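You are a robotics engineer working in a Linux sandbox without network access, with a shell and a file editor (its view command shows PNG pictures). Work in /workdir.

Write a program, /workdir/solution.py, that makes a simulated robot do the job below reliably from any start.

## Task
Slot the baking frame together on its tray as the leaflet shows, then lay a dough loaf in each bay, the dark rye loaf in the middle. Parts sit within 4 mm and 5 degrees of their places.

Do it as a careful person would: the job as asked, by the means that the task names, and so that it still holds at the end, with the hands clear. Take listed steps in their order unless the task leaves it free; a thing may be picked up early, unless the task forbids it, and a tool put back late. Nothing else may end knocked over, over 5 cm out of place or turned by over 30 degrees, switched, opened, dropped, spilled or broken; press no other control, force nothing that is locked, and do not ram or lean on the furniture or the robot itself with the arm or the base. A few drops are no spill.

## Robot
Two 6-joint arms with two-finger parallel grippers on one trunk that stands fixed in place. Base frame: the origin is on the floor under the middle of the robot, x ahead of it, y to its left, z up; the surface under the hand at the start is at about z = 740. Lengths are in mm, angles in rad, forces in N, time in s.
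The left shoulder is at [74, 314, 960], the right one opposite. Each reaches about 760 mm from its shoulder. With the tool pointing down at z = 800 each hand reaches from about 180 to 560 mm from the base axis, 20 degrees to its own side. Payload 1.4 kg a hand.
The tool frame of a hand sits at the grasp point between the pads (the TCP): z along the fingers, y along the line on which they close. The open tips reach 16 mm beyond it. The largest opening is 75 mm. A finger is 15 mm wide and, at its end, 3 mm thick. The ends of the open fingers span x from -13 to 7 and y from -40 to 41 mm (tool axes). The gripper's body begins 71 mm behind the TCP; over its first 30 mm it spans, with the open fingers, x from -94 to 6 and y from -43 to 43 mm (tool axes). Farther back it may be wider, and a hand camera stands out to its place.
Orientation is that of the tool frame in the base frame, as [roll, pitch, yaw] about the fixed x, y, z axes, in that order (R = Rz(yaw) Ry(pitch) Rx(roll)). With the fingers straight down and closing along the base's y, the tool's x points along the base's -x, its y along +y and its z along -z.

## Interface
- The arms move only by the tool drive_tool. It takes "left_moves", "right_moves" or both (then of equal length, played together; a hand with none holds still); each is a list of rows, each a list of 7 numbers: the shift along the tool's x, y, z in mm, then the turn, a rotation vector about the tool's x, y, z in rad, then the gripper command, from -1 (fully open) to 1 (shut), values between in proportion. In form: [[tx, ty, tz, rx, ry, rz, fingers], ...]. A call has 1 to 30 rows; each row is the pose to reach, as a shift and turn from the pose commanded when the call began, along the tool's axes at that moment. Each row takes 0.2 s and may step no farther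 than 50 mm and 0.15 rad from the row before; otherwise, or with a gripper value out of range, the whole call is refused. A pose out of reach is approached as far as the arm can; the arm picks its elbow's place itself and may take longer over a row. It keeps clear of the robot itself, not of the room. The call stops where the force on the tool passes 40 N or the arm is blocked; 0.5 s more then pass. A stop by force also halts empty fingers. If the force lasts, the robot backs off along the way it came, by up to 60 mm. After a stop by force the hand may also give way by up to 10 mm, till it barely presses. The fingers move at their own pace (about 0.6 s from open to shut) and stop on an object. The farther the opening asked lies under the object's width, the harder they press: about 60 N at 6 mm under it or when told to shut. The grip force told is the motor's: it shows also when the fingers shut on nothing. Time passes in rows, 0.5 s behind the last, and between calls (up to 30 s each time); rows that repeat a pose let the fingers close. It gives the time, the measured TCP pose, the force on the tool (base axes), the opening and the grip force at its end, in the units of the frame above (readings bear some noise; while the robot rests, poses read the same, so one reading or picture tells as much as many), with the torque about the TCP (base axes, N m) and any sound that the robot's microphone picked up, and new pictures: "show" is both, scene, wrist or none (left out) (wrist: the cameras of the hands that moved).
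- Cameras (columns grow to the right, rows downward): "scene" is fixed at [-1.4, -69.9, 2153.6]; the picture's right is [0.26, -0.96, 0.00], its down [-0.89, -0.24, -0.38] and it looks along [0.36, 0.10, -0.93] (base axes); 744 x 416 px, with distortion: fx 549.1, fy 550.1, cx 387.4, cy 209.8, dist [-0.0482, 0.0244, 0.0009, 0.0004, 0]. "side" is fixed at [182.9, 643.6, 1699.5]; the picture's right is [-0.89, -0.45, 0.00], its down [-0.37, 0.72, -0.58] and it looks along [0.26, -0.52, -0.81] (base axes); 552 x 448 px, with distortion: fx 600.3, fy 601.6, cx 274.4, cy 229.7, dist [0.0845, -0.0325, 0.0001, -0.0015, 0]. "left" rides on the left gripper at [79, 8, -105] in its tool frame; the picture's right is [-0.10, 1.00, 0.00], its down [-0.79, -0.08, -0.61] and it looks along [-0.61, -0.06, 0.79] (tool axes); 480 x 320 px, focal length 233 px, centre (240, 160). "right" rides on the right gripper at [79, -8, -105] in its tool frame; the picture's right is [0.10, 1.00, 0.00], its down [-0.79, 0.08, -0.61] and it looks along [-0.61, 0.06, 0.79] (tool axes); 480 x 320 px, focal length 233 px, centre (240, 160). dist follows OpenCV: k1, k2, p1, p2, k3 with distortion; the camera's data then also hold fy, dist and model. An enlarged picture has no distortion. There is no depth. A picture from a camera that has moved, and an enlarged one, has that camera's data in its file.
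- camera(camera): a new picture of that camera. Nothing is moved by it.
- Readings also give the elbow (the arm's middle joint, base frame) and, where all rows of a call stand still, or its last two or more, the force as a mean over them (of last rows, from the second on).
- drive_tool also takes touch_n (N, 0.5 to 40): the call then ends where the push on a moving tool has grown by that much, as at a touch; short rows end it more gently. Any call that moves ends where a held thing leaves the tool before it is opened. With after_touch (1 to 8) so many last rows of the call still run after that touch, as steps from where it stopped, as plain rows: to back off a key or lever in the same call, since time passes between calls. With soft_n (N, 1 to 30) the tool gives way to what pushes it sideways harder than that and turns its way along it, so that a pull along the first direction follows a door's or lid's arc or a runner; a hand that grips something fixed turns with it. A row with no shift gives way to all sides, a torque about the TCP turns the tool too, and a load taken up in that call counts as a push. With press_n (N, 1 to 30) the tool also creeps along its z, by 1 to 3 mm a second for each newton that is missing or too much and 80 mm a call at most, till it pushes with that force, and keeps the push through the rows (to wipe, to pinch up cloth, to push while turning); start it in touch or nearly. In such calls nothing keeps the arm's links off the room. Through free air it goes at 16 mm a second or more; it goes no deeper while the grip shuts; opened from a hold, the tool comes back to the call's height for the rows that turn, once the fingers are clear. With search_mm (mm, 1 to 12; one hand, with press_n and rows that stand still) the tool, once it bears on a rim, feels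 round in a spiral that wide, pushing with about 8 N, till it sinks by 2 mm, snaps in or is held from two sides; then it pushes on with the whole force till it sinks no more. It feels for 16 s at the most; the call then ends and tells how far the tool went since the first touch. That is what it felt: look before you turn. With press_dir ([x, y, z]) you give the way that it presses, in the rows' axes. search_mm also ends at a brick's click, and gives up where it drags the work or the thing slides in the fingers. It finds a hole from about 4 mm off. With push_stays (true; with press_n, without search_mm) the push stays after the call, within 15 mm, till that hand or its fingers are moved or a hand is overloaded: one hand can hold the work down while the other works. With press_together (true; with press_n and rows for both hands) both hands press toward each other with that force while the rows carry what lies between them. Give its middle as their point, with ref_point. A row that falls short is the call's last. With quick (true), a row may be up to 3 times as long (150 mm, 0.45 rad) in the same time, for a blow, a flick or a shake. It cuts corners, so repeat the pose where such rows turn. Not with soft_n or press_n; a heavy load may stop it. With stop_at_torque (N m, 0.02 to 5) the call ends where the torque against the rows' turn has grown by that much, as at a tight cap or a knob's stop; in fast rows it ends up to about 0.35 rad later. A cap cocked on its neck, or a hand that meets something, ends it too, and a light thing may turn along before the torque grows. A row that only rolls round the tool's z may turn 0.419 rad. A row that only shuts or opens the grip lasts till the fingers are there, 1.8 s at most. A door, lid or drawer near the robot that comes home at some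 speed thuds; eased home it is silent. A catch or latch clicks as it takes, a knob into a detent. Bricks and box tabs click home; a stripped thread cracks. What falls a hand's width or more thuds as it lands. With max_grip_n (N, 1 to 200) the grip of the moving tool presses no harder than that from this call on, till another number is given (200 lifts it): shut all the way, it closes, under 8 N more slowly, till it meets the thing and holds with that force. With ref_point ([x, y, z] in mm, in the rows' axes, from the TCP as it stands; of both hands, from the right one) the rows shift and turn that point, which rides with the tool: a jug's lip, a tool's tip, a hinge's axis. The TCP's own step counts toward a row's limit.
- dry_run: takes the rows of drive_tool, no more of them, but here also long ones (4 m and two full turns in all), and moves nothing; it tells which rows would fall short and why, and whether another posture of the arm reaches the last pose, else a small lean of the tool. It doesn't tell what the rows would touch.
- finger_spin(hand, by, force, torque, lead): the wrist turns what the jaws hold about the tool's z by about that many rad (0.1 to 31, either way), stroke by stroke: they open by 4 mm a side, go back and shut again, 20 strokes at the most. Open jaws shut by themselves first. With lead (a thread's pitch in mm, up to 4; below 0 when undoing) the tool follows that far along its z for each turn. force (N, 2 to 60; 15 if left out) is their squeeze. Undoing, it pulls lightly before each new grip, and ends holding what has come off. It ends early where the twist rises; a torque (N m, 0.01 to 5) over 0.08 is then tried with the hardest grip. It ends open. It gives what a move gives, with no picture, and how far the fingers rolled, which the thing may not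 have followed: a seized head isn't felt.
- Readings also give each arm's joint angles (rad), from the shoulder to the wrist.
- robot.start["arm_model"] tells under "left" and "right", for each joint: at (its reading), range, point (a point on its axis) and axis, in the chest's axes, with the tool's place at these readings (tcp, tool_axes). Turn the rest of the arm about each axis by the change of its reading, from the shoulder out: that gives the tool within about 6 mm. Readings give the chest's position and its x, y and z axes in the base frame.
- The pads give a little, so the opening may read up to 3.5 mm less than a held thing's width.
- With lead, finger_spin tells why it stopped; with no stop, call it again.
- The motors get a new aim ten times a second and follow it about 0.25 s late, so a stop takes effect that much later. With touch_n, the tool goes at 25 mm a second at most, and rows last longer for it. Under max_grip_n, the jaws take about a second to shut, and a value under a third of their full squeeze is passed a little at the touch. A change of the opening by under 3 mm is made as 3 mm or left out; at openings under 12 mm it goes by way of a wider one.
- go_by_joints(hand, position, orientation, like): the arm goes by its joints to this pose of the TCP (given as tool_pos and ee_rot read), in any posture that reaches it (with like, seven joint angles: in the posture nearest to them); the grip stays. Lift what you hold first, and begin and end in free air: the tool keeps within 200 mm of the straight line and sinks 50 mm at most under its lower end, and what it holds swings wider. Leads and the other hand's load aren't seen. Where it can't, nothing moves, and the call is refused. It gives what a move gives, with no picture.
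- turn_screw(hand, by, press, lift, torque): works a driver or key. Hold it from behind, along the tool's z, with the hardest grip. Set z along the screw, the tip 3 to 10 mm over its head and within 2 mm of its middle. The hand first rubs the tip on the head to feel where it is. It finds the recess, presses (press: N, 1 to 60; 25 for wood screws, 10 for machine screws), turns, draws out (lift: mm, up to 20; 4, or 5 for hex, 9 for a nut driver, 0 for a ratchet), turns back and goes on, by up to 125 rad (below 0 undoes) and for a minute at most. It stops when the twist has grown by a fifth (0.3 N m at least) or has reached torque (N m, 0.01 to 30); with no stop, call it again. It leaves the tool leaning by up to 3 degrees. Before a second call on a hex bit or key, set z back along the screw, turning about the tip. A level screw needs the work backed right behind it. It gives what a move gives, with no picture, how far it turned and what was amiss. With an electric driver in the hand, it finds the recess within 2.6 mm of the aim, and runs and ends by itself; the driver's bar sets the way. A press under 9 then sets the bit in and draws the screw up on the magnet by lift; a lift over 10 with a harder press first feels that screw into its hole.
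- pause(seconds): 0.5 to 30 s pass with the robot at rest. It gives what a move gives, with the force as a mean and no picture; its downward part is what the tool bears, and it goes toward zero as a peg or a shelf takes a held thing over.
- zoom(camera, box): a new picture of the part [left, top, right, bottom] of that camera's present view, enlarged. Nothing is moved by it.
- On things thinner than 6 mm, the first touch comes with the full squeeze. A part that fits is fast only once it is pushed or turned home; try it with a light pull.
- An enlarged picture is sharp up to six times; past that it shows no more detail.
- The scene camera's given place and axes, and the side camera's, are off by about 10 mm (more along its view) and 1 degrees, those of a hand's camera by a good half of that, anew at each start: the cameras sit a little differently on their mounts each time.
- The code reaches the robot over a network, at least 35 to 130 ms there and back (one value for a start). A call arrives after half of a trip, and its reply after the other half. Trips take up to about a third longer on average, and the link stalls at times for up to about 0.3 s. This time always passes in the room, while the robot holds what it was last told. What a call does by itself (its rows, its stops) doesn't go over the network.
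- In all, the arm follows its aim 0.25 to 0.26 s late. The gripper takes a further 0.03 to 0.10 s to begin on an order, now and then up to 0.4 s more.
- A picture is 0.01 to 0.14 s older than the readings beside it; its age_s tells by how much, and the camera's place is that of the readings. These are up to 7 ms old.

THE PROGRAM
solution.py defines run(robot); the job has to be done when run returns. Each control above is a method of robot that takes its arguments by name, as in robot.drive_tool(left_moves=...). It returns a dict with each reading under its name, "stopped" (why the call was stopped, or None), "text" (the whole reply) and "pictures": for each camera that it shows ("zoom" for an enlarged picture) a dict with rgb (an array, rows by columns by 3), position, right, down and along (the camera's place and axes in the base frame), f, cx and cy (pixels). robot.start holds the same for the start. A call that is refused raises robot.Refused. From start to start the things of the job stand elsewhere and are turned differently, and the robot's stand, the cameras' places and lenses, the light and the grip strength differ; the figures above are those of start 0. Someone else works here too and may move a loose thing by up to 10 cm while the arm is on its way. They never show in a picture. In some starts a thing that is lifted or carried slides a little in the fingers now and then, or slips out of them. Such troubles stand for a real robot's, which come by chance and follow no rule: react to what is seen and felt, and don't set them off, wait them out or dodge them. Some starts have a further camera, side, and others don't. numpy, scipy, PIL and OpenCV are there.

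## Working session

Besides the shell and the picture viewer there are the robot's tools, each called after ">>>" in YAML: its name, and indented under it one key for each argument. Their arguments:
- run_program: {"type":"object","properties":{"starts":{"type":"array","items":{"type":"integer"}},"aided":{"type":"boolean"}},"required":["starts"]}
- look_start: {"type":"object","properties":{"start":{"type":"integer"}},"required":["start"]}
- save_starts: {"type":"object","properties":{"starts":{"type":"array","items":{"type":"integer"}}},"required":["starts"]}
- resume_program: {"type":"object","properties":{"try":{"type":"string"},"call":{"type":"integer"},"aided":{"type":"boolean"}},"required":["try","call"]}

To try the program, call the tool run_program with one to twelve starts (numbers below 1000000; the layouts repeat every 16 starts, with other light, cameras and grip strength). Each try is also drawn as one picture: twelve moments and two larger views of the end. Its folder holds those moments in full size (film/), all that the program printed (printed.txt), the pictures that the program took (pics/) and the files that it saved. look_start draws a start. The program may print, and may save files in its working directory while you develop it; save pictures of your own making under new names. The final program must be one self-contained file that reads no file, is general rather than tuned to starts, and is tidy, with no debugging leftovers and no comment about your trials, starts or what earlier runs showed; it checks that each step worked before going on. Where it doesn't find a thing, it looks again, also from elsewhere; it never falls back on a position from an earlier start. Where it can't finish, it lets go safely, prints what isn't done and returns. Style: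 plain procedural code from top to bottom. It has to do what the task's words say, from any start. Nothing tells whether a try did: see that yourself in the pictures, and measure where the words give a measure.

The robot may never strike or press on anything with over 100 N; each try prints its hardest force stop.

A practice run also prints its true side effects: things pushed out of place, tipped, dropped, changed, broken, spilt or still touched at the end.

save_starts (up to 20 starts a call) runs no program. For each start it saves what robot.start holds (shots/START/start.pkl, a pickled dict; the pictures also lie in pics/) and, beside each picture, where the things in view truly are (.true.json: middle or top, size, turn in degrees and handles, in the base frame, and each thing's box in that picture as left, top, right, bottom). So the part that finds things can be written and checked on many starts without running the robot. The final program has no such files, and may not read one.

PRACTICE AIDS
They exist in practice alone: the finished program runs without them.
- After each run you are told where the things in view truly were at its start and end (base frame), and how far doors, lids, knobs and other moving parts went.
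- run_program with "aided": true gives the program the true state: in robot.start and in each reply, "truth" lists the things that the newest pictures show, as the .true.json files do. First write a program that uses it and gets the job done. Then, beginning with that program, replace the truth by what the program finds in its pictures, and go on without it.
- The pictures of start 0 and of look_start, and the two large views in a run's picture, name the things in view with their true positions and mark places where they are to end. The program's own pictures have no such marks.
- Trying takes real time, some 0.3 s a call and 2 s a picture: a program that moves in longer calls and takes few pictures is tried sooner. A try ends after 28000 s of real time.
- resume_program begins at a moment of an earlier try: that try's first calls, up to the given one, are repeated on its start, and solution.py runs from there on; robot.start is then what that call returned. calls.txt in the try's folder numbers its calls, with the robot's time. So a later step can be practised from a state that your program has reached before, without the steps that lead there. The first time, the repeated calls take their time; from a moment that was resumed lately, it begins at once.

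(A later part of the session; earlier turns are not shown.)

```bash
cd /workdir && cat dev/p5.py
```

```text
# ---------------------------------------------------------------- finding things

CELL = 2.5
GRID = np.stack(np.meshgrid(np.arange(60, 860, CELL), np.arange(-680, 680, CELL), indexing="ij"), -1)
UNSEEN = 0.4


def is_loaf(thing):
    return thing["kind"] in LOAVES


def corners(thing, T=None):
    a, b, h = thing["shape"]["size"]
    return apply(placed(thing) if T is None else T, box((-a / 2, a / 2), (-b / 2, b / 2), (0, h)))


def middle(thing):
    return corners(thing).mean(0)


def distance_to(thing, points):
    """Distance of points from the thing's box; below zero inside it."""
    half = thing["shape"]["size"] / 2
    beyond = abs(apply(inverse(placed(thing)), points) - UP * half[2]) - half
    return np.linalg.norm(np.maximum(beyond, 0), axis=-1) + np.minimum(beyond.max(-1), 0)


def resting_cov(thing, shift, angle, lift=0.1, tilt=0.1):
    """How unsure the pose of a resting thing is: along the table and about the upright, and out of that."""
    R = np.kron(np.eye(2), placed(thing)[:3, :3])
    return R.T @ spread((shift, shift, lift), (tilt, tilt, angle)) @ R


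def evidence_for(view, colour, known):
    """From 0 to 1, how much each pixel looks like that colour; UNSEEN behind the robot and the known things."""
    image = cv2.GaussianBlur(view["image"], (0, 0), 0.8)
    warm, yellow, light = warmth(image), yellowness(image), brightness(image)
    light = light - np.percentile(light, 75)
    evidence = {"wood": ramp(warm, 0.25, 0.42) * ramp(yellow, 0.01, 0.05),
                "white": ramp(yellow, 0.03, 0.07) * ramp(warm, 0.48, 0.38),
                "rye": ramp(warm, 0.22, 0.38) * ramp(yellow, 0.03, -0.02) * ramp(light, -0.1, -0.45),
                "tray": ramp(light, -0.3, -0.7) * ramp(warm, 0.25, 0.1),
                "plank": ramp(warm, 0.12, 0.28) * ramp(yellow, 0.08, 0.04)}[colour].astype(np.float32)
    for block in view["screens"] + [corners(t) for t in known if t["kind"] != "tray"]:
        pixels, depth = project(view, block)
        if depth.min() > 10:
            cv2.fillConvexPoly(evidence, cv2.convexHull(np.round(pixels).astype(np.int32)), UNSEEN)
    return evidence


def from_above(view, image, z):
    """The picture as a map of the level z."""
    pixels, depth = project(view, np.dstack([GRID, np.full(GRID.shape[:2], z)]))
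    pixels[depth < 25] = -9
    return cv2.remap(image, pixels.astype(np.float32), None, cv2.INTER_LINEAR, borderValue=UNSEEN)


def grain(view, z):
    """The direction of the edges in a map of the level z, as cosine and sine of twice their normal's angle."""
    red = np.log(cv2.GaussianBlur(view["image"], (0, 0), 0.8)[..., 0] + 12)
    gx, gy = np.gradient(from_above(view, red, z))
    power = gx ** 2 + gy ** 2 + 0.025 ** 2
    return (gx ** 2 - gy ** 2) / power, 2 * gx * gy / power


def guesses(view, kind, roll, floor, known, count=5):
    """Scored poses at which such a thing, rolled about its length and resting at that height, fits the picture."""
    shape = SHAPES[kind]
    rolled = frame(R=turn((roll, 0, 0))) @ frame(-UP * shape["size"][2] / 2)
    a, b, h = abs(rolled[:3, :3] @ shape["size"]) / 2
    loaf = kind in LOAVES
    centre = floor + h + (PLANK_SIZE[2] / 2 if loaf else 0)
    evidence = evidence_for(view, shape["colour"], known)
    footprint = np.min([from_above(view, evidence, centre + s * h * (0.4 if loaf else 0.9)) for s in (-1, 1)], 0)
    edges = grain(view, centre) if loaf else ()
    steps = np.arange(-int((a + b + 14) / CELL), int((a + b + 14) / CELL) + 1) * CELL
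    x, y = np.meshgrid(steps, steps, indexing="ij")
    yaws = np.arange(0, np.pi, 0.2 if loaf else 4 / a)
    scores = []
    for yaw in yaws:
        u, v = abs(x * np.cos(yaw) + y * np.sin(yaw)), abs(y * np.cos(yaw) - x * np.sin(yaw))
        beyond = np.hypot(np.maximum(u - a + b, 0), v) - b if loaf else np.maximum(u - a, v - b)
        inside, ring = beyond < 0, (beyond > 2) & (beyond < 12)
        sides, ends = ring & (u < 0.9 * a), ring & (v < b)
        pattern = inside / inside.sum() - 0.35 * sides / sides.sum() - 0.25 * ends / ends.sum()
        score = cv2.filter2D(footprint, -1, pattern)
        if loaf:
            rim, normal = abs(beyond) < 2.5, np.arctan2(*np.gradient(beyond)[::-1])
            patterns = [wave(2 * normal) * rim / rim.sum() for wave in (np.cos, np.sin)]
            score *= 0.6 + sum(cv2.filter2D(edge, -1, pattern) for edge, pattern in zip(edges, patterns))
        scores.append(score)
    best, which = np.max(scores, 0), np.argmax(scores, 0)
    peaks = np.argwhere((best >= cv2.dilate(best, np.ones((9, 9)))) & (best > 0.33))
    peaks = sorted(map(tuple, peaks), key=lambda p: -best[p])[:count]
    return [node(upright(*GRID[p], centre, yaws[which[p]]) @ rolled, None, kind=kind, shape=shape, score=best[p],
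                 view=view, eye=placed(view["camera"])[:3, 3]) for p in peaks]


def overlaps(thing, others):
    length = thing["shape"]["size"][0]
    spine = middle(thing) + np.outer(np.linspace(-0.45, 0.45, 20) * length, placed(thing)[:3, 0])
    return any(np.mean(distance_to(other, spine) < 2) > 0.35 for other in others
               if not {"tray", "plank"} & {other["kind"], thing["kind"]})


def is_cut_off(board):
    """Whether a board reaches the border of its picture, so that its length doesn't show."""
    ends = middle(board) + np.outer((-1, 1), placed(board)[:3, 0]) * (board["shape"]["size"][0] / 2 + 12)
    return not in_picture(board["view"], project(board["view"], ends)[0]).all()


def detect(views, kind, known, fallen=False):
    """The clearest thing of that kind that the views show apart from the known things, or None."""
    rolls = (0, np.pi / 2, -np.pi / 2) if fallen and kind in LENGTH else (0,)
    floors = (TABLE, FRAME_TOP) if fallen and kind != "tray" else (TABLE,)
    ranked = [g for view, roll, floor in itertools.product(views, rolls, floors)
              for g in guesses(view, kind, roll, floor, known)
              if floor == TABLE or any(distance_to(t, middle(g)) < 70 for t in known if t["kind"] in LENGTH)]
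    best, record = None, 1.15
    for thing in sorted((g for g in ranked if not (kind in LENGTH and is_cut_off(g))), key=lambda g: -g["score"])[:12]:
        if thing["score"] + 0.88 < record or overlaps(thing, known):
            continue
        loose = (5, 9) if is_loaf(thing) else (6, 10) if abs(thing["T"][2, 2]) < 0.5 else (0.1, 0.1)
        thing["cov"] = resting_cov(thing, 3, 5 if is_loaf(thing) else 2, *loose)
        fit([thing.pop("view")], [thing], [thing], known, coarse=[thing])
        CAND.append(thing)  #DEV
        if thing["matched"] > max(0.45, record - thing["score"]) and not overlaps(thing, known):
            best, record = thing, thing["matched"] + thing["score"]
    return best


# ---------------------------------------------------------------- looking

PARTS = {"tray": 1, "long": 2, "cross": 4, "rye": 1, "white": 2}
LOOSE_MOUNT = spread((12, 12, 20), 1.0)
QUARTERS = (box((170, 740), (-330, 560), (TABLE, TABLE + HEIGHT)),
            box((110, 790), (-620, -60), (TABLE, TABLE + HEIGHT)))


def screens(world, own=None):
    """The robot's blocks; of the arm whose camera looks, only its fingers and palm."""
    blocks = [corners(beam(world["arms"][0]))]
    for arm in world["arms"]:
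        blocks += arm_blocks(arm)[:9 if arm is own else None]
    return blocks


def hand_view(world, arm):
    expect_tool(arm)
    picture = world["robot"].camera(camera=arm["hand"])["pictures"][arm["hand"]]
    return make_view(picture, arm["camera"], screens(world, arm))


def fixed_views(world, points, cameras=None):
    """An enlarged picture of the room round these points from each fixed camera."""
    views = []
    for camera in cameras or world["cameras"]:
        size = np.array(camera["whole"]["image"].shape[1::-1])
        pixels = project(camera["whole"], points)[0]
        low, high = np.clip(pixels.min(0), 0, size), np.clip(pixels.max(0), 0, size)
        if (high - low).min() > 20:
            reply = world["robot"].zoom(camera=camera["name"], box=[int(v) for v in (*low, *high)])
            views.append(make_view(reply["pictures"]["zoom"], camera, screens(world)))
    return views


def surroundings(things, margin=30):
    points = np.vstack([corners(t) for t in things])
    return (points[:, None] + box((-margin, margin), (-margin, margin), (0,))).reshape(-1, 3)


def others_than(world, *things):
    return [t for t in world["things"] if not any(t is thing for thing in things)]


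def of_kind(world, *kinds):
    return [t for t in world["things"] if t["kind"] in kinds]


def leeway(thing, scale):
    """The covariance of a thing that may have moved by about that many mm, as the fingers or its support let it."""
    if thing["parent"]:
        turns = (0.15, 1.6 * scale, 0.5 * scale) if is_loaf(thing) else (0.15, scale, 0.15)
        return spread((1.5 * scale, 0.2, scale), turns)
    if thing["kind"] == "tray":
        return resting_cov(thing, 0.45 * scale ** 2, 0.2 * scale, 0.02, 0.01)
    if thing.get("level"):
        return resting_cov(thing, scale, (2 if is_loaf(thing) else 0.5) * scale, 0.02, 0.02)
    if is_loaf(thing):
        return spread(1.3 * scale, (4 * scale, 2 * scale, 2 * scale))
    return resting_cov(thing, scale, 0.5 * scale, 0.6 * scale, 0.6 * scale)


def floor_at(world, points):
    """The height of the table, the tray's floor or the plank under these points."""
    flat = np.asarray(points) * (1, 1, 0) + UP * (TABLE + 1)
    supports = [(t, TRAY_FLOOR) for t in of_kind(world, "tray")] + [(t, PLANK_SIZE[2]) for t in world["planks"]]
    return flat[..., 2] - 1 + sum(height * (distance_to(t, flat) < 0) for t, height in supports)


def height_over_floor(world, points):
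    return (points[:, 2] - floor_at(world, points)).min()


def is_over_tray(world, thing):
    return floor_at(world, middle(thing)) == TABLE + TRAY_FLOOR


def set_level(world, thing):
    """Puts a board that was seen all but flat on the table or the tray exactly on it, and a loaf on the tray too."""
    floor, T = floor_at(world, middle(thing)), thing["T"]
    if is_loaf(thing):
        near = is_over_tray(world, thing) and abs(middle(thing)[2] - LOAF_SIZE[2] / 2 - floor) < 9
    else:
        near = thing["kind"] != "tray" and abs(corners(thing)[::2, 2] - floor).max() < 8
    thing["level"] = bool(near) and not thing["parent"] and not thing["overturned"]
    if thing["level"]:
        thing["T"] = upright(*apply(T, 0.6 * thing["shape"]["size"][2] * UP)[:2], floor, yaw_of(T))


def fitness(thing):
    return thing["found"] - 0.5 * thing["shown"]


def snap_to_rim(views, tray, others):
    """Shifts the tray to where both edges of its rim show. Its outline alone may fit a shadow's edge as well."""
    shape, shifts = tray["shape"], np.arange(-7, 7.1, 0.5)
    steps = box(shifts, shifts, np.arange(-2, 3) * 0.005) @ np.eye(6)[[0, 1, 5]]
    score = -np.sum((steps * (1, 1, 0, 0, 0, 150) / 3) ** 2, 1)
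    for hull in (shape["hull"], shape["mouth"]):
        edge = dict(tray, shape=dict(shape, hull=hull, blocks=shape["blocks"][:1]))
        for seen in sightings(views, [edge], others):
            pixels, J, normals, weight = (a[::2] for a in (*pixel_rates(seen, [edge]), seen["normals"], seen["weight"]))
            moved, light = pixels + np.einsum("nkd,sd->snk", J, steps), brightness(seen["view"]["image"])
            score += np.tanh((read_pixels(light, moved + normals) - read_pixels(light, moved - normals)) / 0.2) @ weight
    tray.update(T=nudge(tray["T"], steps[score.argmax()]), cov=leeway(tray, 1.5))
    fit(views, [tray], [tray], others, reaches=(2, 2))


def follow_thing(world, views, thing, scale):
    """Finds a thing again that may have moved by a few times that many mm. In doubt, each view leads a search."""
    others, trials = others_than(world, thing), []
    swings = (0, 0.8, -0.8) if is_loaf(thing) and thing["parent"] else (0,)
    for leading, swing in itertools.product([views, []] + [[view] for view in views], swings):
        trial = dict(thing, T=about(np.eye(3)[1], 10 * UP, swing) @ thing["T"], cov=leeway(thing, scale))
        if leading:
            fit(leading, [trial], [trial], others, coarse=[trial])
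        if leading is not views:
            fit(views, [trial], [trial], others)
        trials.append(trial)
        if trial["found"] >= 0.75 * trial["shown"]:
            break
    thing.update(max(trials, key=fitness))
    if thing["kind"] == "tray":
        snap_to_rim(views, thing, others)
    set_level(world, thing)


def look(world, arm, around=(), moved=()):
    """Corrects the hand's pose and the things' by new pictures. Things that may have moved are sought widely.

    The fixed cameras join in where things to look around are given; over the tray, the second is tuned to the first.
    """
    views = (fixed_views(world, surroundings(around)) if around else []) + ([hand_view(world, arm)] if arm else [])
    tools = [arm["tool"]] if arm else []
    tuned = world["cameras"][1:] if any(t["kind"] == "tray" for t in around) else []
    before = [t["T"] for t in world["things"]]
    for thing in moved:
        follow_thing(world, views, thing, 3)
    for thing in world["things"]:
        half_hidden = is_loaf(thing) and thing["parent"] and placed(thing)[2, 3] < FRAME_TOP - 25
        thing["cov"] = leeway(thing, 0.01 if half_hidden else 0.6)
    unsure = [t for t in tools if np.trace(t["cov"][:3, :3]) > 8]
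    cov = fit(views, world["things"], tools + world["things"] + tuned, coarse=unsure)
    for thing, T in zip(world["things"], before):
        if thing["matched"] < 0.35:
            thing["T"] = T
    for camera in tuned:
        camera["cov"] = np.linalg.inv(0.7 * np.linalg.inv(cov[-6:, -6:]) + 0.3 * np.linalg.inv(LOOSE_MOUNT))
    LOOKED(world, arm, views, moved)  #DEV
    if arm and views[-1]["found"] > 0.5 * views[-1]["shown"]:
        learn_errors(arm, cov[:6, :6])
    return views


def is_seen(thing, share=0.55):
    return thing["matched"] > share and thing["found"] > 0.7 * share * thing["shown"]


def lacking(world, kinds):
    return [kind for kind in kinds if len(of_kind(world, kind)) < PARTS[kind]]


def add_things(world, views, kinds):
    """Adds what the views show of the things of those kinds that are not known yet."""
    for kind in kinds:
        while lacking(world, (kind,)) and (thing := detect(views, kind, world["things"], world["begun"])):
            thing.update(doubtful=world["begun"] and kind != "tray", overturned=False)
            world["things"].append(thing)
            set_level(world, thing)
            SAY("found %s %.2f %.2f %s" % (kind, thing["score"], thing["matched"], fmt(thing["T"])))  #DEV


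def find_plank(world, views):
    plank = detect(views, "plank", world["things"])
    if plank:
        world["planks"] = [plank]


def calibrate_fixed(world):
    """Finds the things in the fixed cameras' pictures, and puts those cameras right by them."""
    views, cameras = [], []
    for camera in world["cameras"]:
        own = fixed_views(world, QUARTERS[0], [camera]) + fixed_views(world, QUARTERS[1], [camera])
        solid = of_kind(world, "tray", "long", "cross")
        if solid:
            camera["cov"] = LOOSE_MOUNT
            fit(own, solid, [camera], coarse=[camera])
            if sum(v["found"] for v in own) < 0.35 * sum(v["shown"] for v in own) + 100:
                continue
        add_things(world, own, ("tray", "long", "cross"))
        views, cameras = views + own, cameras + [camera]
        for thing in world["things"]:
            thing["cov"] = resting_cov(thing, 15, 3, 0.02, 0.02)
        fit(views, world["things"], cameras + world["things"])
    world["cameras"] = cameras
    add_things(world, views, LOAVES)
    find_plank(world, views)
    LOOKED(world, None, views, world["things"])  #DEV


def calibrate_mount(arm, pictures):
    """Puts the hand's camera right by the open fingers in its pictures. Tells whether both were clear."""
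    fingers = [node(frame((0, side * OPEN / 2, 0)), None, arm["tool"], shape=finger_shape(side, SIDE[arm["hand"]]))
               for side in (-1, 1)]
    fit([make_view(p, arm["camera"]) for p in pictures], fingers, [arm["camera"]], coarse=[arm["camera"]])
    return min(f["matched"] for f in fingers) > 0.7


def lookout(arm, point, heading, tilt):
    """The reachable pose nearest to one from which the hand's camera sees the point clear of the fingers."""
    heading += np.arctan2(*(point - foot(arm))[[1, 0]])
    place = point - (30 + 200 * np.tan(tilt)) * np.array([np.cos(heading), np.sin(heading), 0])
    out = unit((place - foot(arm)) * (1, 1, 0))
    for shift in sorted(range(-400, 250, 20), key=abs):
        pose = tool_pose(*(place + shift * out)[:2], TABLE + 170, heading, tilt)
        if solve_angles(arm, pose)[1] > 0.1:
            break
    return pose


def peek(world, arm, point, heading=0.0, things=()):
    """The hand's view of a point; at one near the robot it looks back from the front, past the beam."""
    tilt = np.interp(np.linalg.norm((point - foot(arm))[:2]), (190, 300, 600), (-25, 3, 15)) * DEG
    make_way(world, arm)
    travel(world, arm, lookout(arm, point, heading, tilt), OPEN)
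    return dict(look(world, arm, things, things)[-1], camera=node(placed(arm["camera"]), None))


def make_way(world, arm):
    for other in world["arms"]:
        if other is not arm:
            park(world, other)


def calibrate_arm(world, arm):
    """Learns the errors of the hand's camera and of the arm by looking at the work in several postures."""
    make_way(world, arm)
    side, pictures = SIDE[arm["hand"]], [world["robot"].start["pictures"][arm["hand"]]]
    tray = middle(of_kind(world, "tray")[0]) if of_kind(world, "tray") else WORK_MIDDLE
    mounted = False
    for shift, heading, tilt in (((40, 120), 0, 12), ((90, 60), -50, 10), ((40, 180), 35, 0), ((0, -20), 0, 25)):
        travel(world, arm, lookout(arm, tray + (shift[0], side * shift[1], 0), side * heading * DEG, tilt * DEG))
        if not mounted:
            pictures.append(world["robot"].camera(camera=arm["hand"])["pictures"][arm["hand"]])
            arm["camera"]["gains"] = colour_cast(pictures)
            mounted = calibrate_mount(arm, pictures)
        look(world, arm)
    look(world, arm, of_kind(world, "tray"), of_kind(world, "tray"))


def refresh(world, views):
    """Follows the things that these views don't show where they were, and adds those that are lacking."""
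    for thing in world["things"]:
        thing["cov"] = leeway(thing, 0.6)
    if world["things"]:
        fit(views, world["things"], world["things"])
    for thing in [t for t in world["things"] if not t["parent"] and t["shown"] > 30 and not is_seen(t)]:
        follow_thing(world, views, thing, 4)
        thing["doubtful"] = thing["kind"] != "tray"
        if not is_seen(thing):
            SAY("lost %s %.2f %d/%d" % (thing["kind"], thing["matched"], thing["found"], thing["shown"]))  #DEV
            world["things"] = others_than(world, thing)
    add_things(world, views, PARTS)


def likely_pose(views, thing, known, seed):
    """The pose of a thing's middle, near the line along which it was seen, at which all views show its colour."""
    rng = np.random.default_rng(seed)
    size, ray = thing["shape"]["size"], thing["eye"] - middle(thing)
    body = box(*(np.linspace(-1, 1, n) for n in (7, 2, 3))) * size * (0.33 if is_loaf(thing) else 0.46)
    maps = [evidence_for(view, thing["shape"]["colour"], known) for view in views]
    heights = rng.uniform(TABLE, FRAME_TOP + 40, 100) - middle(thing)[2]
    best = np.c_[middle(thing) + np.outer(heights / ray[2], ray), np.tile((yaw_of(thing["T"]), 0, 0), (100, 1))]
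    for width in (1, 0.5, 0.35, 0.25, 0.15, 0.08):
        scatter = width * np.array([16, 16, 12, 0.5, 0.35, 0 if is_loaf(thing) else 1.2])
        trials = best[rng.integers(len(best), size=3000)] + scatter * rng.normal(size=(3000, 6))
        points = body @ Rotation.from_euler("ZYX", trials[:, 3:]).as_matrix().swapaxes(1, 2) + trials[:, None, :3]
        score = -np.mean(points[..., 2] < TABLE - 3, 1) * len(views)
        for view, evidence in zip(views, maps):
            pixels = project(view, points)[0]
            score += np.where(in_picture(view, pixels), read_pixels(evidence, pixels), UNSEEN).mean(1)
        best = trials[np.argsort(-score)[:40]]
    return frame(best[0, :3], Rotation.from_euler("ZYX", best[0, 3:]).as_matrix())


def locate(views, thing, known):
    """Finds how a thing lies that may have fallen any way up."""
    half, fits = frame(UP * thing["shape"]["size"][2] / 2), []
    poses = [thing["T"] @ half] + [likely_pose(views, thing, known, seed) for seed in range(8)]
    for T, roll in itertools.product(poses, (0,) if is_loaf(thing) else (0, np.pi)):
        pivot = node(T @ frame(R=turn((roll, 0, 0))), spread(6, (3, 10, 8) if is_loaf(thing) else (14, 5, 4)))
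        trial = dict(thing, T=inverse(half), parent=pivot)
        fit(views, [trial], [pivot], known, coarse=[pivot])
        fits.append(dict(trial, T=placed(trial), parent=None, doubtful=False))
        CAND.append(fits[-1])  #DEV
    thing.update(max(fits, key=fitness))


def handiest_arm(world, thing):
    return min(world["arms"], key=lambda arm: abs(np.linalg.norm((middle(thing) - foot(arm))[:2]) - 400))


def examine(world, thing):
    """Looks from several sides at a thing that may have fallen. Forgets it if it isn't there.

    An overturned loaf has its belly higher, so it shows as one that hovers over its support.
    """
    arm = handiest_arm(world, thing)
    make_way(world, None)
    find_plank(world, overview(world))
    world["things"] = others_than(world, thing)
    views = fixed_views(world, surroundings([thing], 70))
    views += [peek(world, arm, middle(thing), heading * DEG) for heading in (-35, 35)]
    locate(views, thing, world["things"])
    fit(views, [thing], [thing], world["things"], reaches=(2,)); LOOKED(world, None, views, [thing])  #DEV
    SAY("examined %s %d/%d %s" % (thing["kind"], thing["found"], thing["shown"], fmt(thing["T"])))  #DEV
    if is_loaf(thing):
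        hover = height_over_floor(world, apply(stance(thing, 0), thing["shape"]["hull"]))
        thing["overturned"] = 3.8 < hover % HEIGHT < 17 and abs(thing["T"][2, 0]) < 0.25
        SAY("hover %.1f" % hover)  #DEV
    if is_seen(thing):
        world["things"].append(thing)
        set_level(world, thing)


def doubt_things(world):
    """Marks the parts that the last pictures didn't show as they are thought to lie."""
    for thing in of_kind(world, *LENGTH, *LOAVES):
        thing["doubtful"] |= thing["worst"] < 0.45


def overview(world):
    return fixed_views(world, QUARTERS[0]) + fixed_views(world, QUARTERS[1])


def search(world, kinds):
    """Looks over the table with the arms aside, and then with the hands' cameras for what is lacking or doubtful."""
    make_way(world, None)
    refresh(world, overview(world))
    stations = (170, 460), (300, 420), (250, 180), (450, 380), (430, 60), (620, 330), (620, 60), (400, 600)
    for arm, (x, y) in itertools.product(world["arms"][::-1 if kinds[-1] in LOAVES else 1], stations):
        if lacking(world, kinds):
            add_things(world, [peek(world, arm, np.array([x, SIDE[arm["hand"]] * y, TABLE]))], kinds)
    for _ in range(2):
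        for thing in [t for t in world["things"] if t["doubtful"]]:
            examine(world, thing)
            doubt_things(world)


def look_again(world, thing):
    thing["doubtful"] = True
    search(world, ("tray", thing["kind"]))
```

```bash
cd /workdir && cat dev/ll.sh dev/le.sh dev/lg.sh; cat dev/lib.py; cat dev/dbg.py; cat dev/exp_nudge.py; grep -n -E "nudge|inspect|before|examined|FINAL|hover" runs/072_start168/log.txt | tail -50 | cut -c1-220
```

```text
# ll.sh RUN [pattern] : compact log from the first loaf on
awk "/${2:-== (white|rye)}/{p=1} p" /workdir/runs/$1/log.txt | grep -v ' look \| z[78][0-9][0-9] miss' | sed 's/-0\.00/0/g; s/0\.00/0/g; s/stopped in row/row/; s/(right hand): the held thing.*//; s/(left hand): the held thing.*//; s/ tilt 0.0 0.0//; s/\(\.[0-9]\)[0-9]/\1/g; s/\.0 / /g; s/grip miss/gm/' | awk '/==/{printf "\n%s ",$1} {$1=""; printf "%s;", substr($0,1,150)}' | sed 's/==//' | cut -c1-${3:-330}; echo
for d in /workdir/runs/$1_start*; do echo "#### ${d##*start}"; grep -v "  look\|^c[0-9] found\|^c1[0-9] found\| shot " $d/log.txt | sed 's/ tilt [-0-9.]* [-0-9.]*//g; s/stopped in //; s/(right hand).*//; s/(left hand).*//; s/^c\([0-9]*\) ==/== \1/; s/^c[0-9]* //; s/ yaw / y/g; s/\(\.[0-9]\)[0-9]/\1/g; s/grip miss/gm/' | tr '\n' ';' | sed 's/;==/\n==/g' | grep "${2:-.}" | cut -c1-${3:-300}; done
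# lg.sh RUN c0 c1 [all]
awk -v a=$2 -v b=$3 -v all=$4 '{c=substr($1,2)+0} c>=a && c<=b && (all!="" || $2!="look")' /workdir/runs/$1/log.txt | sed 's/-0\.00/0/g; s/0\.00/0/g' | cut -c1-170
import glob
for _f in sorted(glob.glob('/workdir/dev/p[0-9].py'))+['/workdir/dev/dbg.py']: exec(compile(open(_f).read(),_f,'exec'))
KIND={'frame baking tray':'tray','long frame side':'long','frame cross board':'cross','rye dough loaf':'rye','white dough loaf':'white','floured loaf board':'plank','baking frame leaflet':'leaflet'}
def rpose(r,h): return frame(r[h+'_tool_pos'],Rotation.from_euler('xyz',r[h+'_ee_rot']).as_matrix())
HANDS=tuple(SIDE)
import json,os
def loadpic(f):
    j=json.load(open(f[:-4]+'.json'));j['rgb']=cv2.imread(f)[:,:,::-1].copy();return j
def truth_of(s):
    d={}
    for f in glob.glob(f'/workdir/shots/{s%16}/pics/*.true.json'):
        for t in json.load(open(f))['things']: d[t['name'],tuple(t['centre'])]=t
    return list(d.values())
def tnode(t,cov=None):
    k=KIND[t['name']];c=t['centre']
    return node(upright(c[0],c[1],740 if k in('long','cross','tray') and c[2]<769 else c[2]-t['size'][2]/2,t['yaw']*DEG),spread((1,1,.05),(.05,.05,1)) if cov is None else cov,shape=SHAPES[k],kind=k)
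def callpics(run):
    calls=[l.split() for l in open(run+'/calls.txt') if l[0].isdigit()]
    cs=[int(c[0]) for c in calls if c[3] in('camera','zoom')]
    fs_=sorted([f for f in glob.glob(run+'/pics/*.png') if not os.path.basename(f).startswith('000_')],key=lambda f:int(os.path.basename(f).split('_')[0]))
    assert len(cs)==len(fs_),(len(cs),len(fs_))
    return dict(zip(cs,fs_))
def relook(run,c):
    """views and things of a logged look"""
    M,L=pickle.load(open(run+'/log.pkl','rb'));P=callpics(run);l=[l for l in L if l['c']==c][-1];n=len(l['cams']);views=[]
    for k,T in enumerate(l['cams']):
        f=P[[x for x in P if x<=c][k-n]];p=loadpic(f);name=f[:-4].split('_')[-1]
        if name=='zoom': name='scene' if T[2,3]>1950 else 'side'
        g=l['gains'][k] if 'gains' in l else colour_cast([loadpic(f'{run}/pics/000_{name}.png')]+([loadpic([x for x in P.values() if name in x][0])] if name in SIDE else []))
        views.append(make_view(p,node(T,spread(1,.2),gains=g),l['screens'][k] if 'screens' in l else ()))
    return views,[node(T,None,kind=k,shape=SHAPES[k]) for k,T,h in l['things']]
import pickle,sys,time
np.set_printoptions(suppress=True,linewidth=200,precision=2)
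LAST={}
def DEBUG(views,matches): LAST['v']=views; LAST['m']=matches
def draw(view,matches=None,k=2):
    im=cv2.resize(np.clip(view['image'],0,255).astype(np.uint8)[:,:,::-1],None,fx=k,fy=k,interpolation=cv2.INTER_CUBIC).copy()
    for s,t,c in (matches if matches is not None else LAST['m']):
        if s['view'] is not view: continue
        p=(pixel_rates(s,[])[0]+.5)*k-.5
        for a,m,cc,o in zip(p,s['miss'],c,s['outline']):
            col=((0,255,0) if o else (255,255,0)) if cc>.2 and abs(m)<1.3 else ((0,0,255) if o else (255,0,255))
            cv2.circle(im,(int(round(a[0]*16)),int(round(a[1]*16))),12,col,-1,cv2.LINE_AA,4)
    return im
def sheet(ims,cols,path,w=None):
    if w: ims=[cv2.resize(i,(w,int(i.shape[0]*w/i.shape[1])),interpolation=cv2.INTER_AREA) for i in ims]
    H=max(i.shape[0] for i in ims);W=max(i.shape[1] for i in ims);rows=(len(ims)+cols-1)//cols
    o=np.zeros((rows*H,cols*W,3),np.uint8)
    for k,i in enumerate(ims): o[k//cols*H:k//cols*H+i.shape[0],k%cols*W:k%cols*W+i.shape[1]]=i if i.ndim==3 else i[...,None]
    cv2.imwrite(path,o)
def fmt(T): return '(%.1f %.1f %.1f) yaw %.2f tilt %.1f %.1f'%(*T[:3,3],yaw_of(T)/DEG,T[2,0]/DEG,T[2,1]/DEG)
def fs(s): return '[%.1f %.1f %.1f | %.2f %.2f %.2f]'%(*s[:3],*(np.array(s[3:])/DEG))
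CAND=[]
def desc(p):
    if p['cost']==np.inf: return 'X'
    T=p['take'];e=T[0,0]<0;T=T if e else HALF_TURN@T;a=Rotation.from_matrix(T[:3,:3]@TOOL_DOWN).as_euler('ZXY',degrees=True)
    return '%s%.0f(u%.0f t%.0f%s%s)'%(p['arm']['hand'][0].upper(),p['cost'],-T[0,3],-a[2],' l%.0f'%a[1] if abs(a[1])>1 else '',' s' if abs(a[0])>1 else '')

DEV=dict(n=0,calls=0,truth=None,t=0,log=None,moves=[],looks=[])
def SAY(t):
    if DEV['log']: DEV['log'].write('c%d %s\n'%(DEV['calls'],t));DEV['log'].flush()
def NOTE(arm,reply):
    DEV['moves'].append(dict(c=DEV['calls'],h=arm['hand'],cmd=arm['command'],q=arm['angles'],w=arm['width'],f=reply[arm['hand']+'_contact_force'],band=arm['band'],sag=arm['sag'],T=arm['tool']['T']))
    for k in reply:
        if 'sound' in k and reply[k]: SAY('SOUND '+str(reply[k]))
def LOOKED(world,arm,views,moved):
    if not DEV['log'] or not views: return
    DEV['n']+=1;sheet([draw(v,k=1) for v in views],3,'l%03d.jpg'%DEV['calls'])
    t='  look '+' '.join('%d/%d'%(v['found'],v['shown']) for v in views)
    if arm: t+=' %s d%s'%(arm['hand'][0],fs(step_between(true_pose(arm,arm['angles']),arm['tool']['T'])))
    t+=''.join(' %s:%.2f'%(m['kind'][0],m['matched']) for m in moved)
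    SAY(t)
    DEV['looks'].append(dict(c=DEV['calls'],truth=DEV['truth'],things=[(m['kind'],placed(m),m['parent'] is not None) for m in world['things']],cams=[placed(v['camera']) for v in views],gains=[v['camera'].get('gains',np.ones(3)) for v in views],screens=[np.array(v['screens'],np.float32) for v in views],tool=arm and arm['tool']['T']))
class Spy:
    def __init__(s,r): s.r=r;s.start=r.start;s.Refused=r.Refused
    def __getattr__(s,n):
        def f(**k):
            DEV['calls']+=1;r=getattr(s.r,n)(**k);DEV['t']=r.get('time_s',DEV['t'])
            if r.get('truth') and (n=='zoom' and k['camera']=='scene'): DEV['truth']=r['truth']
            return r
        return f
if 'run' in globals():
    _run=run
    def run(robot):
        DEV['log']=open('log.txt','w');t=time.time()
        try: _run(Spy(robot))
        finally: pickle.dump((DEV['moves'],DEV['looks']),open('log.pkl','wb'));print('calls',DEV['calls'],'real %.0f'%(time.time()-t))

def SHOT(arm):
    p=apply(arm['tool']['T'],(0,0,20))+box((-110,110),(-110,110),(-60,60));vs=fixed_views(DEV['w'],p)+[hand_view(DEV['w'],arm)]
    sheet([draw(v,[],k=1) for v in vs],3,'s%03d.jpg'%DEV['calls'],400);SAY('shot w%.1f %s'%(arm['width'],fmt(arm['tool']['T'])));return True
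# experiment: displace loaves in their bays and nudge them back
_assemble=assemble
def state(world,bay):
    t=occupant(world,*bay)
    if not t: return 'none'
    s=offset(t,goal_for(world,*bay));f=misplacement(world,*FRAME[3])
    return '(%.1f %.1f %.1f) frame(%.1f %.1f)'%(s[0],s[1],s[5]/DEG,f[0],f[1])
def assemble(world):
    _assemble(world)
    rng=np.random.default_rng(int(abs(middle(of_kind(world,'tray')[0])[0])))
    for k in range(6):
        bay=BAYS[k%3]
        e=np.array([rng.choice((-1,1))*rng.uniform(2.5,6),rng.uniform(-3,3),rng.choice((-1,1))*rng.uniform(2,7)])
        for extra in (e,0*e):
            if not occupant(world,*bay): break
            before=state(world,bay);DEV['extra']=upright(extra[0],extra[1],0,extra[2]*DEG)
            nudge_loaf(world,occupant(world,*bay),goal_for(world,*bay));inspect(world)
            SAY('EXP %s %s -> aim %s got %s'%(bay,before,extra.round(1),state(world,bay)))
    DEV['extra']=np.eye(4)
    _assemble(world)
272:c716 inspect l(0.7 -0.2 0.2) l(0.6 0.1 0.2) c(-0.2 0.1 0.2) c(-0.1 -0.3 0.2) c(0.5 -1.2 0.2) c(0.3 -1.0 0.0) w(-2.1 -1.2 -4.3) r(-5.5 -1.6 1.9) w(-0.2 -0.8 -1.1)
273:c716 == nudge L6(u5 t8)[-2.1 -0.6 0.0 | -0.00 0.00 -4.31]
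276:c727 nudge miss [1.2 0.6 -1.3 | -0.37 0.55 0.11]
278:c732 nudged [0.2 -0.4 -0.2 | -0.18 0.58 0.15] w46.4
279:c736 == nudge L5(u5 t8)[-5.3 -0.7 0.0 | -0.00 0.00 1.84]
282:c744 nudge miss [-0.6 -0.1 0.2 | -0.17 -0.22 -0.21]
284:c747 nudged [0.4 0.3 0.4 | 0.02 1.23 0.04] w46.6
285:c757 before  l(0.4 -0.0 0.3) l(0.1 0.0 0.3) c(-0.2 0.4 0.2) c(-0.4 0.2 0.2) c(0.2 -0.8 0.1) c(0.2 -1.0 0.2) w(-1.2 -0.7 -4.3) r(-4.4 -1.4 1.8) w(-0.6 -1.1 -1.4)
288:c772 inspect l(0.4 -0.5 0.3) l(0.2 -0.0 0.3) c(-0.3 0.2 0.3) c(-0.4 0.1 0.2) c(0.2 -0.8 0.3) c(0.2 -1.0 0.1) w(-0.6 -0.4 -4.9) r(-4.4 -1.2 1.8) w(-0.4 -0.8 -1.3)
289:c772 == nudge L6(u5 t8)[-0.6 -0.1 -0.0 | -0.00 0.00 -4.99]
292:c783 nudge miss [0.7 0.4 -1.9 | -0.35 0.24 0.09]
294:c784 nudged [-0.6 0.4 0.1 | -0.39 -0.00 0.05] w46.4
295:c788 == nudge L6(u5 t8)[-4.2 -1.0 -0.0 | -0.00 0.00 1.51]
298:c796 nudge miss [0.3 -0.3 -1.0 | -0.01 -0.04 -0.06]
300:c801 nudged [-0.6 0.9 1.2 | -0.24 1.03 0.01] w46.0
301:c811 before  l(0.2 -0.0 0.3) l(-0.2 0.0 0.4) c(-0.3 0.0 0.3) c(-0.5 0.1 0.3) c(0.0 -0.9 0.3) c(0.0 -0.9 0.2) w(0.3 -0.2 -3.9) r(-3.8 -1.2 1.6) w(-0.7 -1.0 -1.3)
304:c826 inspect l(0.6 -0.1 0.3) l(0.3 0.3 0.3) c(0.0 -0.5 0.3) c(-0.1 -0.1 0.2) c(0.5 -1.0 0.3) c(0.4 -1.0 0.2) w(1.0 0.2 -3.9) r(-3.5 -1.0 1.3) w(-0.2 -0.9 -1.2)
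305:c826 == nudge L6(u5 t8)[1.0 0.7 -0.0 | -0.00 0.00 -3.98]
308:c835 nudge miss [0.5 0.1 -1.5 | -0.31 0.23 0.18]
309:c840 nudged [-0.4 0.3 -1.9 | -0.30 0.12 -0.41] w47.7
310:c844 == nudge L6(u-0 t8)[-3.3 -0.6 -0.0 | -0.00 0.00 1.08]
313:c852 nudge miss [-0.4 -0.1 -1.1 | 0.15 0.30 -0.25]
314:c857 nudged [-2.4 0.6 0.2 | 0.28 0.80 -0.18] w46.8
315:c866 before  l(0.4 0.2 0.4) l(0.1 0.4 0.3) c(0.0 -0.1 0.2) c(-0.2 -0.1 0.2) c(0.5 -0.5 0.3) c(0.4 -0.9 0.3) w(1.2 0.1 -2.7) r(-3.1 -1.0 1.3) w(-0.3 -0.7 -1.1)
318:c880 inspect l(0.5 -0.2 0.3) l(0.3 0.3 0.3) c(-0.1 -0.4 0.3) c(-0.1 -0.3 0.2) c(0.5 -0.6 0.2) c(0.3 -1.0 0.2) w(1.3 0.2 -2.8) r(8.5 -0.3 0.7) w(-0.3 -0.8 -1.3)
319:c880 == nudge L5(u5 t8)[8.5 0.1 0.0 | 0.00 0.00 0.59]
322:c889 nudge miss [-0.3 -0.2 -0.7 | -0.04 -0.22 0.09]
324:c895 nudged [1.2 0.2 -2.0 | 0.11 -0.14 0.39] w46.8
328:c916 examined rye 127/130 (415.2 70.7 744.9) yaw 0.12 tilt -5.2 -0.1
329:c916 hover -2.2
330:c916 before  l(0.4 -0.6 0.2) l(-0.1 -0.0 0.2) c(-0.2 -0.1 0.3) c(-0.4 0.3 0.3) c(0.5 -0.6 0.2) c(0.1 -1.2 0.2) w(1.2 -0.2 -2.6) r(6.3 -0.4 0.4) w(-0.4 -0.7 -1.2)
333:c931 inspect l(0.1 -0.4 0.3) l(-0.1 0.1 0.3) c(-0.3 -0.1 0.3) c(-0.5 0.0 0.2) c(0.4 -0.8 0.2) c(0.2 -1.0 0.2) w(1.3 0.1 -2.7) r(6.8 -0.4 0.1) w(-0.4 -0.9 -1.4)
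334:c931 == nudge L5(u5 t8)[6.8 -0.4 -0.0 | 0.00 -0.00 0.03]
337:c937 nudge miss [0.2 -0.3 -0.7 | 0.25 -0.12 0.02]
338:c943 nudged [2.7 0.5 1.8 | -0.71 -0.14 0.04] w46.0
339:c952 before  l(-0.3 -0.1 0.3) l(-0.5 -0.1 0.3) c(-0.2 0.8 0.3) c(-0.4 0.9 0.2) c(0.0 -0.0 0.3) c(-0.0 -0.6 0.2) w(1.0 -0.2 -2.6) r(6.7 -0.3 0.3) w(-0.4 -0.8 -1.4)
342:c966 inspect l(-0.7 -0.4 0.4) l(-1.2 -0.0 0.4) c(-0.3 0.9 0.3) c(-0.5 1.1 0.3) c(0.1 0.5 0.4) c(0.3 -0.3 0.3) w(1.4 0.2 -2.7) r(6.6 0.2 0.2) w(-0.1 -0.8 -1.1)
343:c966 == nudge L5(u5 t8)[6.6 -0.8 -0.0 | -0.00 -0.00 -0.02]
346:c975 nudge miss [0.4 0.1 -1.2 | -0.14 0.20 0.07]
348:c981 nudged [0.8 0.1 2.1 | -0.81 -0.49 0.51] w46.4
349:c991 before  l(-0.8 -0.1 0.4) l(-1.4 -0.0 0.4) c(-0.3 1.3 0.3) c(-0.6 1.3 0.3) c(-0.1 0.3 0.3) c(0.3 -0.2 0.3) w(1.2 -0.1 -2.7) r(6.4 0.3 0.6) w(-0.2 -0.7 -1.1)
352:c1006 inspect l(-0.8 -0.4 0.4) l(-1.3 0.0 0.4) c(-0.4 1.1 0.3) c(-0.4 1.3 0.3) c(0.1 0.6 0.4) c(0.3 -0.0 0.3) w(1.4 0.3 -2.9) r(6.3 0.6 0.9) w(-0.1 -0.8 -1.1)
353:c1006 == nudge L5(u5 t8)[6.3 -0.5 -0.0 | -0.00 -0.00 0.71]
356:c1011 nudge miss [0.1 0.0 -0.0 | -0.04 0.13 -0.08]
358:c1017 nudged [2.2 1.1 1.5 | 0.22 0.72 -0.21] w45.1
362:c1038 examined rye 131/134 (431.8 68.1 744.6) yaw 0.28 tilt -4.1 -1.0
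363:c1038 hover -1.8
364:c1038 before  l(-0.7 -1.1 0.3) l(-1.5 -0.3 0.4) c(-0.6 1.2 0.4) c(-0.9 1.6 0.4) c(-0.2 0.9 0.4) c(0.6 0.7 0.5) w(1.4 -0.1 -2.6) r(-9.8 1.8 0.6) w(-0.3 -0.8 -1.3)
367:c1053 inspect l(-1.3 -0.7 0.3) l(-1.7 -0.1 0.4) c(-0.6 1.3 0.4) c(-0.7 1.8 0.3) c(-0.1 1.2 0.5) c(0.5 0.8 0.6) w(1.6 0.3 -2.7) r(-9.0 2.2 0.2) w(0.0 -0.6 -1.2)
368:c1053 FINAL l(-1.3 -0.7 0.3) l(-1.7 -0.1 0.4) c(-0.6 1.3 0.4) c(-0.7 1.8 0.3) c(-0.1 1.2 0.5) c(0.5 0.8 0.6) w(1.6 0.3 -2.7) r(-9.0 2.2 0.2) w(0.0 -0.6 -1.2)
```

```bash
cd /workdir && cat dev/p2.py
```

```text
# ---------------------------------------------------------------- pictures

def colour_cast(pictures):
    """Gains that make the pale table top grey in these pictures of one camera."""
    table = box(np.arange(250, 720, 8), np.arange(-480, 480, 8), (TABLE,))
    samples = []
    for picture in pictures:
        view = make_view(picture, node(camera_pose(picture), None, gains=np.ones(3)))
        pixels, depth = project(view, table)
        samples.append(read_pixels(view["image"], pixels)[in_picture(view, pixels) & (depth > 25)] + 1)
    samples = np.vstack(samples + [np.full((1, 3), 250.0)])
    samples = samples[samples.max(1) < 254]
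    samples = samples[samples.min(1) >= np.percentile(samples.min(1), 65)]
    return np.median(samples.mean(1, keepdims=True) / samples, 0)


def camera_pose(picture):
    axes = np.array([picture["right"], picture["down"], picture["along"]]).T
    return frame(picture["position"], Rotation.from_matrix(axes).as_matrix())


def make_view(picture, camera, blocks=()):
    """A picture with the node of its camera, and the robot's own blocks that may hide things in it."""
    image = cv2.GaussianBlur(picture["rgb"].astype(np.float32), (0, 0), 0.7) * camera["gains"].astype(np.float32)
    return dict(image=image, camera=camera, f=picture["f"], screens=list(blocks),
                centre=np.array([picture["cx"], picture["cy"]]) - 0.5)


def project(view, points):
    P = apply(inverse(placed(view["camera"])), points)
    return P[..., :2] / np.maximum(P[..., 2:], 1.0) * view["f"] + view["centre"], P[..., 2]


def in_picture(view, pixels, margin=4):
    size = np.array(view["image"].shape[1::-1])
    return np.all((pixels >= margin) & (pixels <= size - 1 - margin), -1)


def read_pixels(image, pixels):
    grid = np.ascontiguousarray(pixels.reshape(pixels.shape[0], -1, 2), np.float32)
    values = cv2.remap(image, grid, None, cv2.INTER_LINEAR, borderMode=cv2.BORDER_REPLICATE)
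    return values.reshape(pixels.shape[:-1] + image.shape[2:])


def ramp(x, zero, one):
    return np.clip((x - zero) / (one - zero), 0, 1)


def warmth(rgb):
    return np.log((rgb[..., 0] + 12) / (rgb[..., 2] + 12))


def yellowness(rgb):
    return np.log((rgb[..., 1] + 12) ** 2 / ((rgb[..., 0] + 12) * (rgb[..., 2] + 12)))


def brightness(rgb):
    return np.log(rgb[..., 0] + rgb[..., 1] + rgb[..., 2] + 30)


def likeness(colour, rgb):
    """Grows by about one from the surroundings to a thing of that colour."""
    if colour == "dark":
        return -brightness(rgb) - 0.5 * ramp(warmth(rgb), 0.15, 0.5)
    if colour == "tray":  # scaled down, so that the edges of shadows count for little
        return -0.45 * np.maximum(brightness(rgb), 5.0) - 0.2 * ramp(warmth(rgb), 0.15, 0.5)
    if colour == "white":
        pale = ramp(warmth(rgb), 0.05, 0.17) * ramp(warmth(rgb), 0.54, 0.38)
        return pale * (0.55 + 0.55 * ramp(yellowness(rgb), 0.02, 0.08)) + 0.5 * np.minimum(brightness(rgb) - 5.7, 0)
    if colour == "rye":
        return ramp(warmth(rgb), 0.15, 0.42) * ramp(yellowness(rgb), 0.1, 0.04) * 1.3 * np.log(270 / (rgb[..., 0] + 12))
    if colour == "plank":
        return ramp(warmth(rgb), 0.08, 0.3)
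    return ramp(warmth(rgb), 0.15, 0.5) * ramp(rgb[..., 0], 12, 32)


def hidden(points, eye, blocks):
    """Which points have one of the blocks between them and the eye."""
    result = np.zeros(len(points), bool)
    rays = eye - points
    for block, normals, offsets in zip(blocks, *faces_of(blocks)):
        centre = block.mean(0)
        near = np.linalg.norm(np.cross(unit(rays), eye - centre), axis=1) < np.linalg.norm(block - centre, axis=1).max()
        which = np.flatnonzero(near & ~result)
        rate = rays[which] @ normals.T + 1e-9
        cut = (offsets - points[which] @ normals.T) / rate
        result[which] = np.where(rate < 0, cut, 0).max(1, initial=0) < np.where(rate > 0, cut, 1).min(1, initial=1)
    return result


def blocks_of(things):
    return [b for thing in things for b in apply(placed(thing), thing["shape"]["blocks"])]


def visible_edges(view, thing, blocks):
    """Edge samples of a thing in a view: points on it, their outward image normals, and which are outline."""
    T, eye = placed(thing), placed(view["camera"])[:3, 3]
    local_eye = apply(inverse(T), eye)
    shape = thing["shape"]
    samples = shape["edges"] if "edges" in shape else hull_outline(shape["hull"], local_eye)
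    points, along, first, second = samples.swapaxes(0, 1)
    sight = unit(local_eye - points)
    facing = np.stack([np.sum(first * sight, 1), np.sum(second * sight, 1)])
    outline = facing.min(0) < 0.03
    pixels, depth = project(view, apply(T, points))
    keep = (facing.max(0) > 0) & (depth > 25) & in_picture(view, pixels)
    if shape["colour"] != "wood":
        keep &= facing.min(0) <= 0
    else:
        keep &= (facing.min(0) <= 0) | (facing.min(0) > 0.12)
    keep[keep] = ~hidden(apply(T, (points + 0.4 * (first + second) + 1.5 * sight)[keep]), eye, blocks)
    tangent = project(view, apply(T, points + along))[0] - pixels
    normals = unit(tangent[:, ::-1] * (1, -1))
    outward = project(view, apply(T, points + 0.5 * (first + second)))[0] - pixels
    normals *= np.where(np.sum(normals * outward, 1) < 0, -1, 1)[:, None]
    weight = np.minimum(1, np.linalg.norm(tangent, axis=1) / 2)
    worth = weight * (3 - 2 * abs(along[:, 0]) if shape["colour"] == "wood" else 1)
    slack = np.clip(shape.get("rough", 0) * view["f"] / np.linalg.norm(local_eye), 1, 3)
    return dict(view=view, thing=thing, points=points[keep], normals=normals[keep], outline=outline[keep],
                weight=weight[keep] * shape.get("trust", 1), worth=worth[keep], slack=slack)


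def sightings(views, things, others):
    """The edges of the things in each of the views; the others only hide them."""
    blocks = blocks_of(things + others)
    found = [visible_edges(v, t, np.array(blocks + v["screens"]).reshape(-1, 8, 3)) for v in views for t in things]
    return [s for s in found if len(s["points"]) >= 3]


def pixel_rates(seen, free):
    """Pixels of the edge samples, and how they move with a nudge of each free node."""
    view = seen["view"]
    X = apply(placed(seen["thing"]), seen["points"])
    pixels, depth = project(view, X)
    axes = placed(view["camera"])[:3, :3].T
    rate = (view["f"] * axes[:2] - (pixels - view["centre"])[..., None] * axes[2]) / np.maximum(depth, 1)[:, None, None]
    J = np.zeros((len(X), 2, 6 * len(free)))
    for k, n in enumerate(free):
        sign = any(n is m for m in lineage(seen["thing"])) - any(n is m for m in lineage(view["camera"]))
        if sign:
            T = placed(n)
            J[..., 6 * k:6 * k + 3] = sign * rate @ T[:3, :3]
            J[..., 6 * k + 3:6 * k + 6] = sign * np.cross((X - T[:3, 3])[:, None], rate) @ T[:3, :3]
    return pixels, J


def match_edges(seen, pixels, reach):
    """For each sample, how far along its normal the picture's edge lies, and how clear that edge is."""
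    normals, colour = seen["normals"], seen["thing"]["shape"]["colour"]
    steps = np.arange(-reach - 3, reach + 3.1, 0.5)
    line = pixels[:, None] + normals[:, None] * steps[:, None]
    tangent = (normals[:, ::-1] * (1, -1))[:, None]
    profile = sum(read_pixels(seen["view"]["image"], line + k * tangent) for k in (-1.5, 0, 1.5)) / 3
    slope = np.linalg.norm(profile[:, 6:-4] - profile[:, 4:-6], axis=2) / (profile[:, 5:-5].mean((1, 2))[:, None] + 40)
    like = likeness(colour, profile)
    inside, outside = like[:, 1:-11], like[:, 11:-1]
    gate = ramp(inside - outside, 0.1, 0.4) * seen["outline"][:, None]
    if colour in LOAVES:
        warm = warmth(profile)
        slope = np.hypot(0.7 * slope, 1.7 * (warm[:, 6:-4] - warm[:, 4:-6]))
        gate = np.maximum(gate, ramp(warm[:, 1:-11] - warm[:, 11:-1], 0.05, 0.15) * ramp(warm[:, 11:-1], 0.4, 0.25))
    coloured = np.where(seen["outline"][:, None], inside, np.minimum(inside, outside))
    gate = np.maximum(gate, 0.4 * ramp(coloured, 0.5, 0.8))
    before, here, after = slope[:, :-2], slope[:, 1:-1], slope[:, 2:]
    clear = gate * ramp(here, 0.025, 0.09) * ((here >= before) & (here > after))
    best = np.argmax(clear * np.sqrt(here) * np.exp(-0.7 * (steps[6:-6] / reach) ** 2), 1)
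    before, here, after, clear = (a[np.arange(len(best)), best] for a in (before, here, after, clear))
    between = np.clip((after - before) / np.maximum(2 * here - before - after, 1e-6), -1, 1)
    return steps[6:-6][best] + 0.25 * between, clear


def joint_cov(free):
    cov = np.zeros((6 * len(free), 6 * len(free)))
    for k, n in enumerate(free):
        cov[6 * k:6 * k + 6, 6 * k:6 * k + 6] = n["cov"]
    return cov


def coarse_fit(views, things, others, free, drift):
    """Searches the free nodes' uncertainty for the poses whose outlines best part the colours."""
    rng = np.random.default_rng(0)
    root = np.linalg.cholesky(joint_cov(free))
    terms = []
    for seen in sightings(views, things, others):
        pixels, J = pixel_rates(seen, free)
        some = np.flatnonzero(seen["outline"])
        some = some[::1 + len(some) // 60]
        if len(some) and J.any():
            like = likeness(seen["thing"]["shape"]["colour"], seen["view"]["image"]).astype(np.float32)
            weight = seen["worth"][some] * np.sqrt(seen["outline"].sum() / len(some))
            terms.append((like, pixels[some], seen["normals"][some], J[some] @ root, weight))
    centre = -np.linalg.solve(root, drift)
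    best = np.stack([centre, 0 * centre])
    for count, width, gap in ((3000, 1.3, 6), (1200, 0.5, 5), (900, 0.25, 3.5), (700, 0.12, 2.5), (500, 0.05, 2)):
        parents = best[rng.integers(len(best), size=count)]
        trials = np.vstack([best, parents + width * rng.normal(size=parents.shape)])
        score = -0.5 * np.sum((trials - centre) ** 2, 1)
        for like, pixels, normals, J, weight in terms:
            moved = pixels + (trials @ J.reshape(-1, len(root)).T).reshape(len(trials), -1, 2)
            drop = read_pixels(like, moved - gap * normals) - read_pixels(like, moved + gap * normals)
            score += np.clip(drop, -0.3, 0.8) @ weight
        best = trials[np.argsort(-score)[:count // 60]]
    return root @ best[0]


def fit(views, things, free, others=(), coarse=(), reaches=(5, 4, 3, 2, 2)):
    """Moves the free nodes so that the things' edges lie on the pictures' edges.

    Things and views get "shown" and "found": how much outline should be seen, and how much of it was.
    A thing's "matched" and "worst" are the shares that were found in its best and its worst view.
    Returns the covariance of the free nodes.
    """
    others, priors = list(others), [n["T"] for n in free]
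    for _ in range(2 if coarse else 0):
        drift = np.concatenate([step_between(T, n["T"]) for c in coarse for T, n in zip(priors, free) if n is c])
        for n, step in zip(coarse, coarse_fit(views, things, others, coarse, drift).reshape(-1, 6)):
            n["T"] = nudge(n["T"], step)
    prior_info = np.linalg.inv(joint_cov(free))
    info = prior_info
    for reach in reaches:
        matches = []
        for seen in sightings(views, things, others):
            pixels = pixel_rates(seen, [])[0]
            shift, clear = match_edges(seen, pixels, round(reach * seen["slack"]))
            matches.append((seen, pixels + seen["normals"] * shift[:, None], clear))
        for _ in range(3):
            info = prior_info.copy()
            pull = -prior_info @ np.array([step_between(T, n["T"]) for T, n in zip(priors, free)]).ravel()
            for seen, target, clear in matches:
                pixels, J = pixel_rates(seen, free)
                seen["miss"] = np.sum((target - pixels) * seen["normals"], 1)
                rows = np.einsum("nk,nkd->nd", seen["normals"], J)
                weight = seen["weight"] * clear ** 2 / (1 + (seen["miss"] / (0.35 * reach * seen["slack"])) ** 2) ** 1.5
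                info += rows.T @ (rows * weight[:, None])
                pull += rows.T @ (weight * seen["miss"])
            for n, step in zip(free, np.linalg.solve(info, pull).reshape(-1, 6)):
                n["T"] = nudge(n["T"], step)
    for item in things + views:
        item.update(shown=0.0, found=0.0, matched=0.0, worst=1.0)
    for seen, _, clear in matches:
        thing, weight = seen["thing"], seen["worth"] * seen["outline"]
        found = weight @ ((clear > 0.2) & (abs(seen["miss"]) < 1.5 * seen["slack"]))
        shown = max(found, weight.sum() * thing["shape"].get("showing", 1))
        thing["matched"] = max(thing["matched"], found / (shown + 5))
        thing["worst"] = min(thing["worst"], (found + 10) / (shown + 10))
        for item in (thing, seen["view"]):
            item.update(shown=item["shown"] + shown, found=item["found"] + found)
    DEBUG(views, matches)  #DEV
    return np.linalg.inv(info)
```

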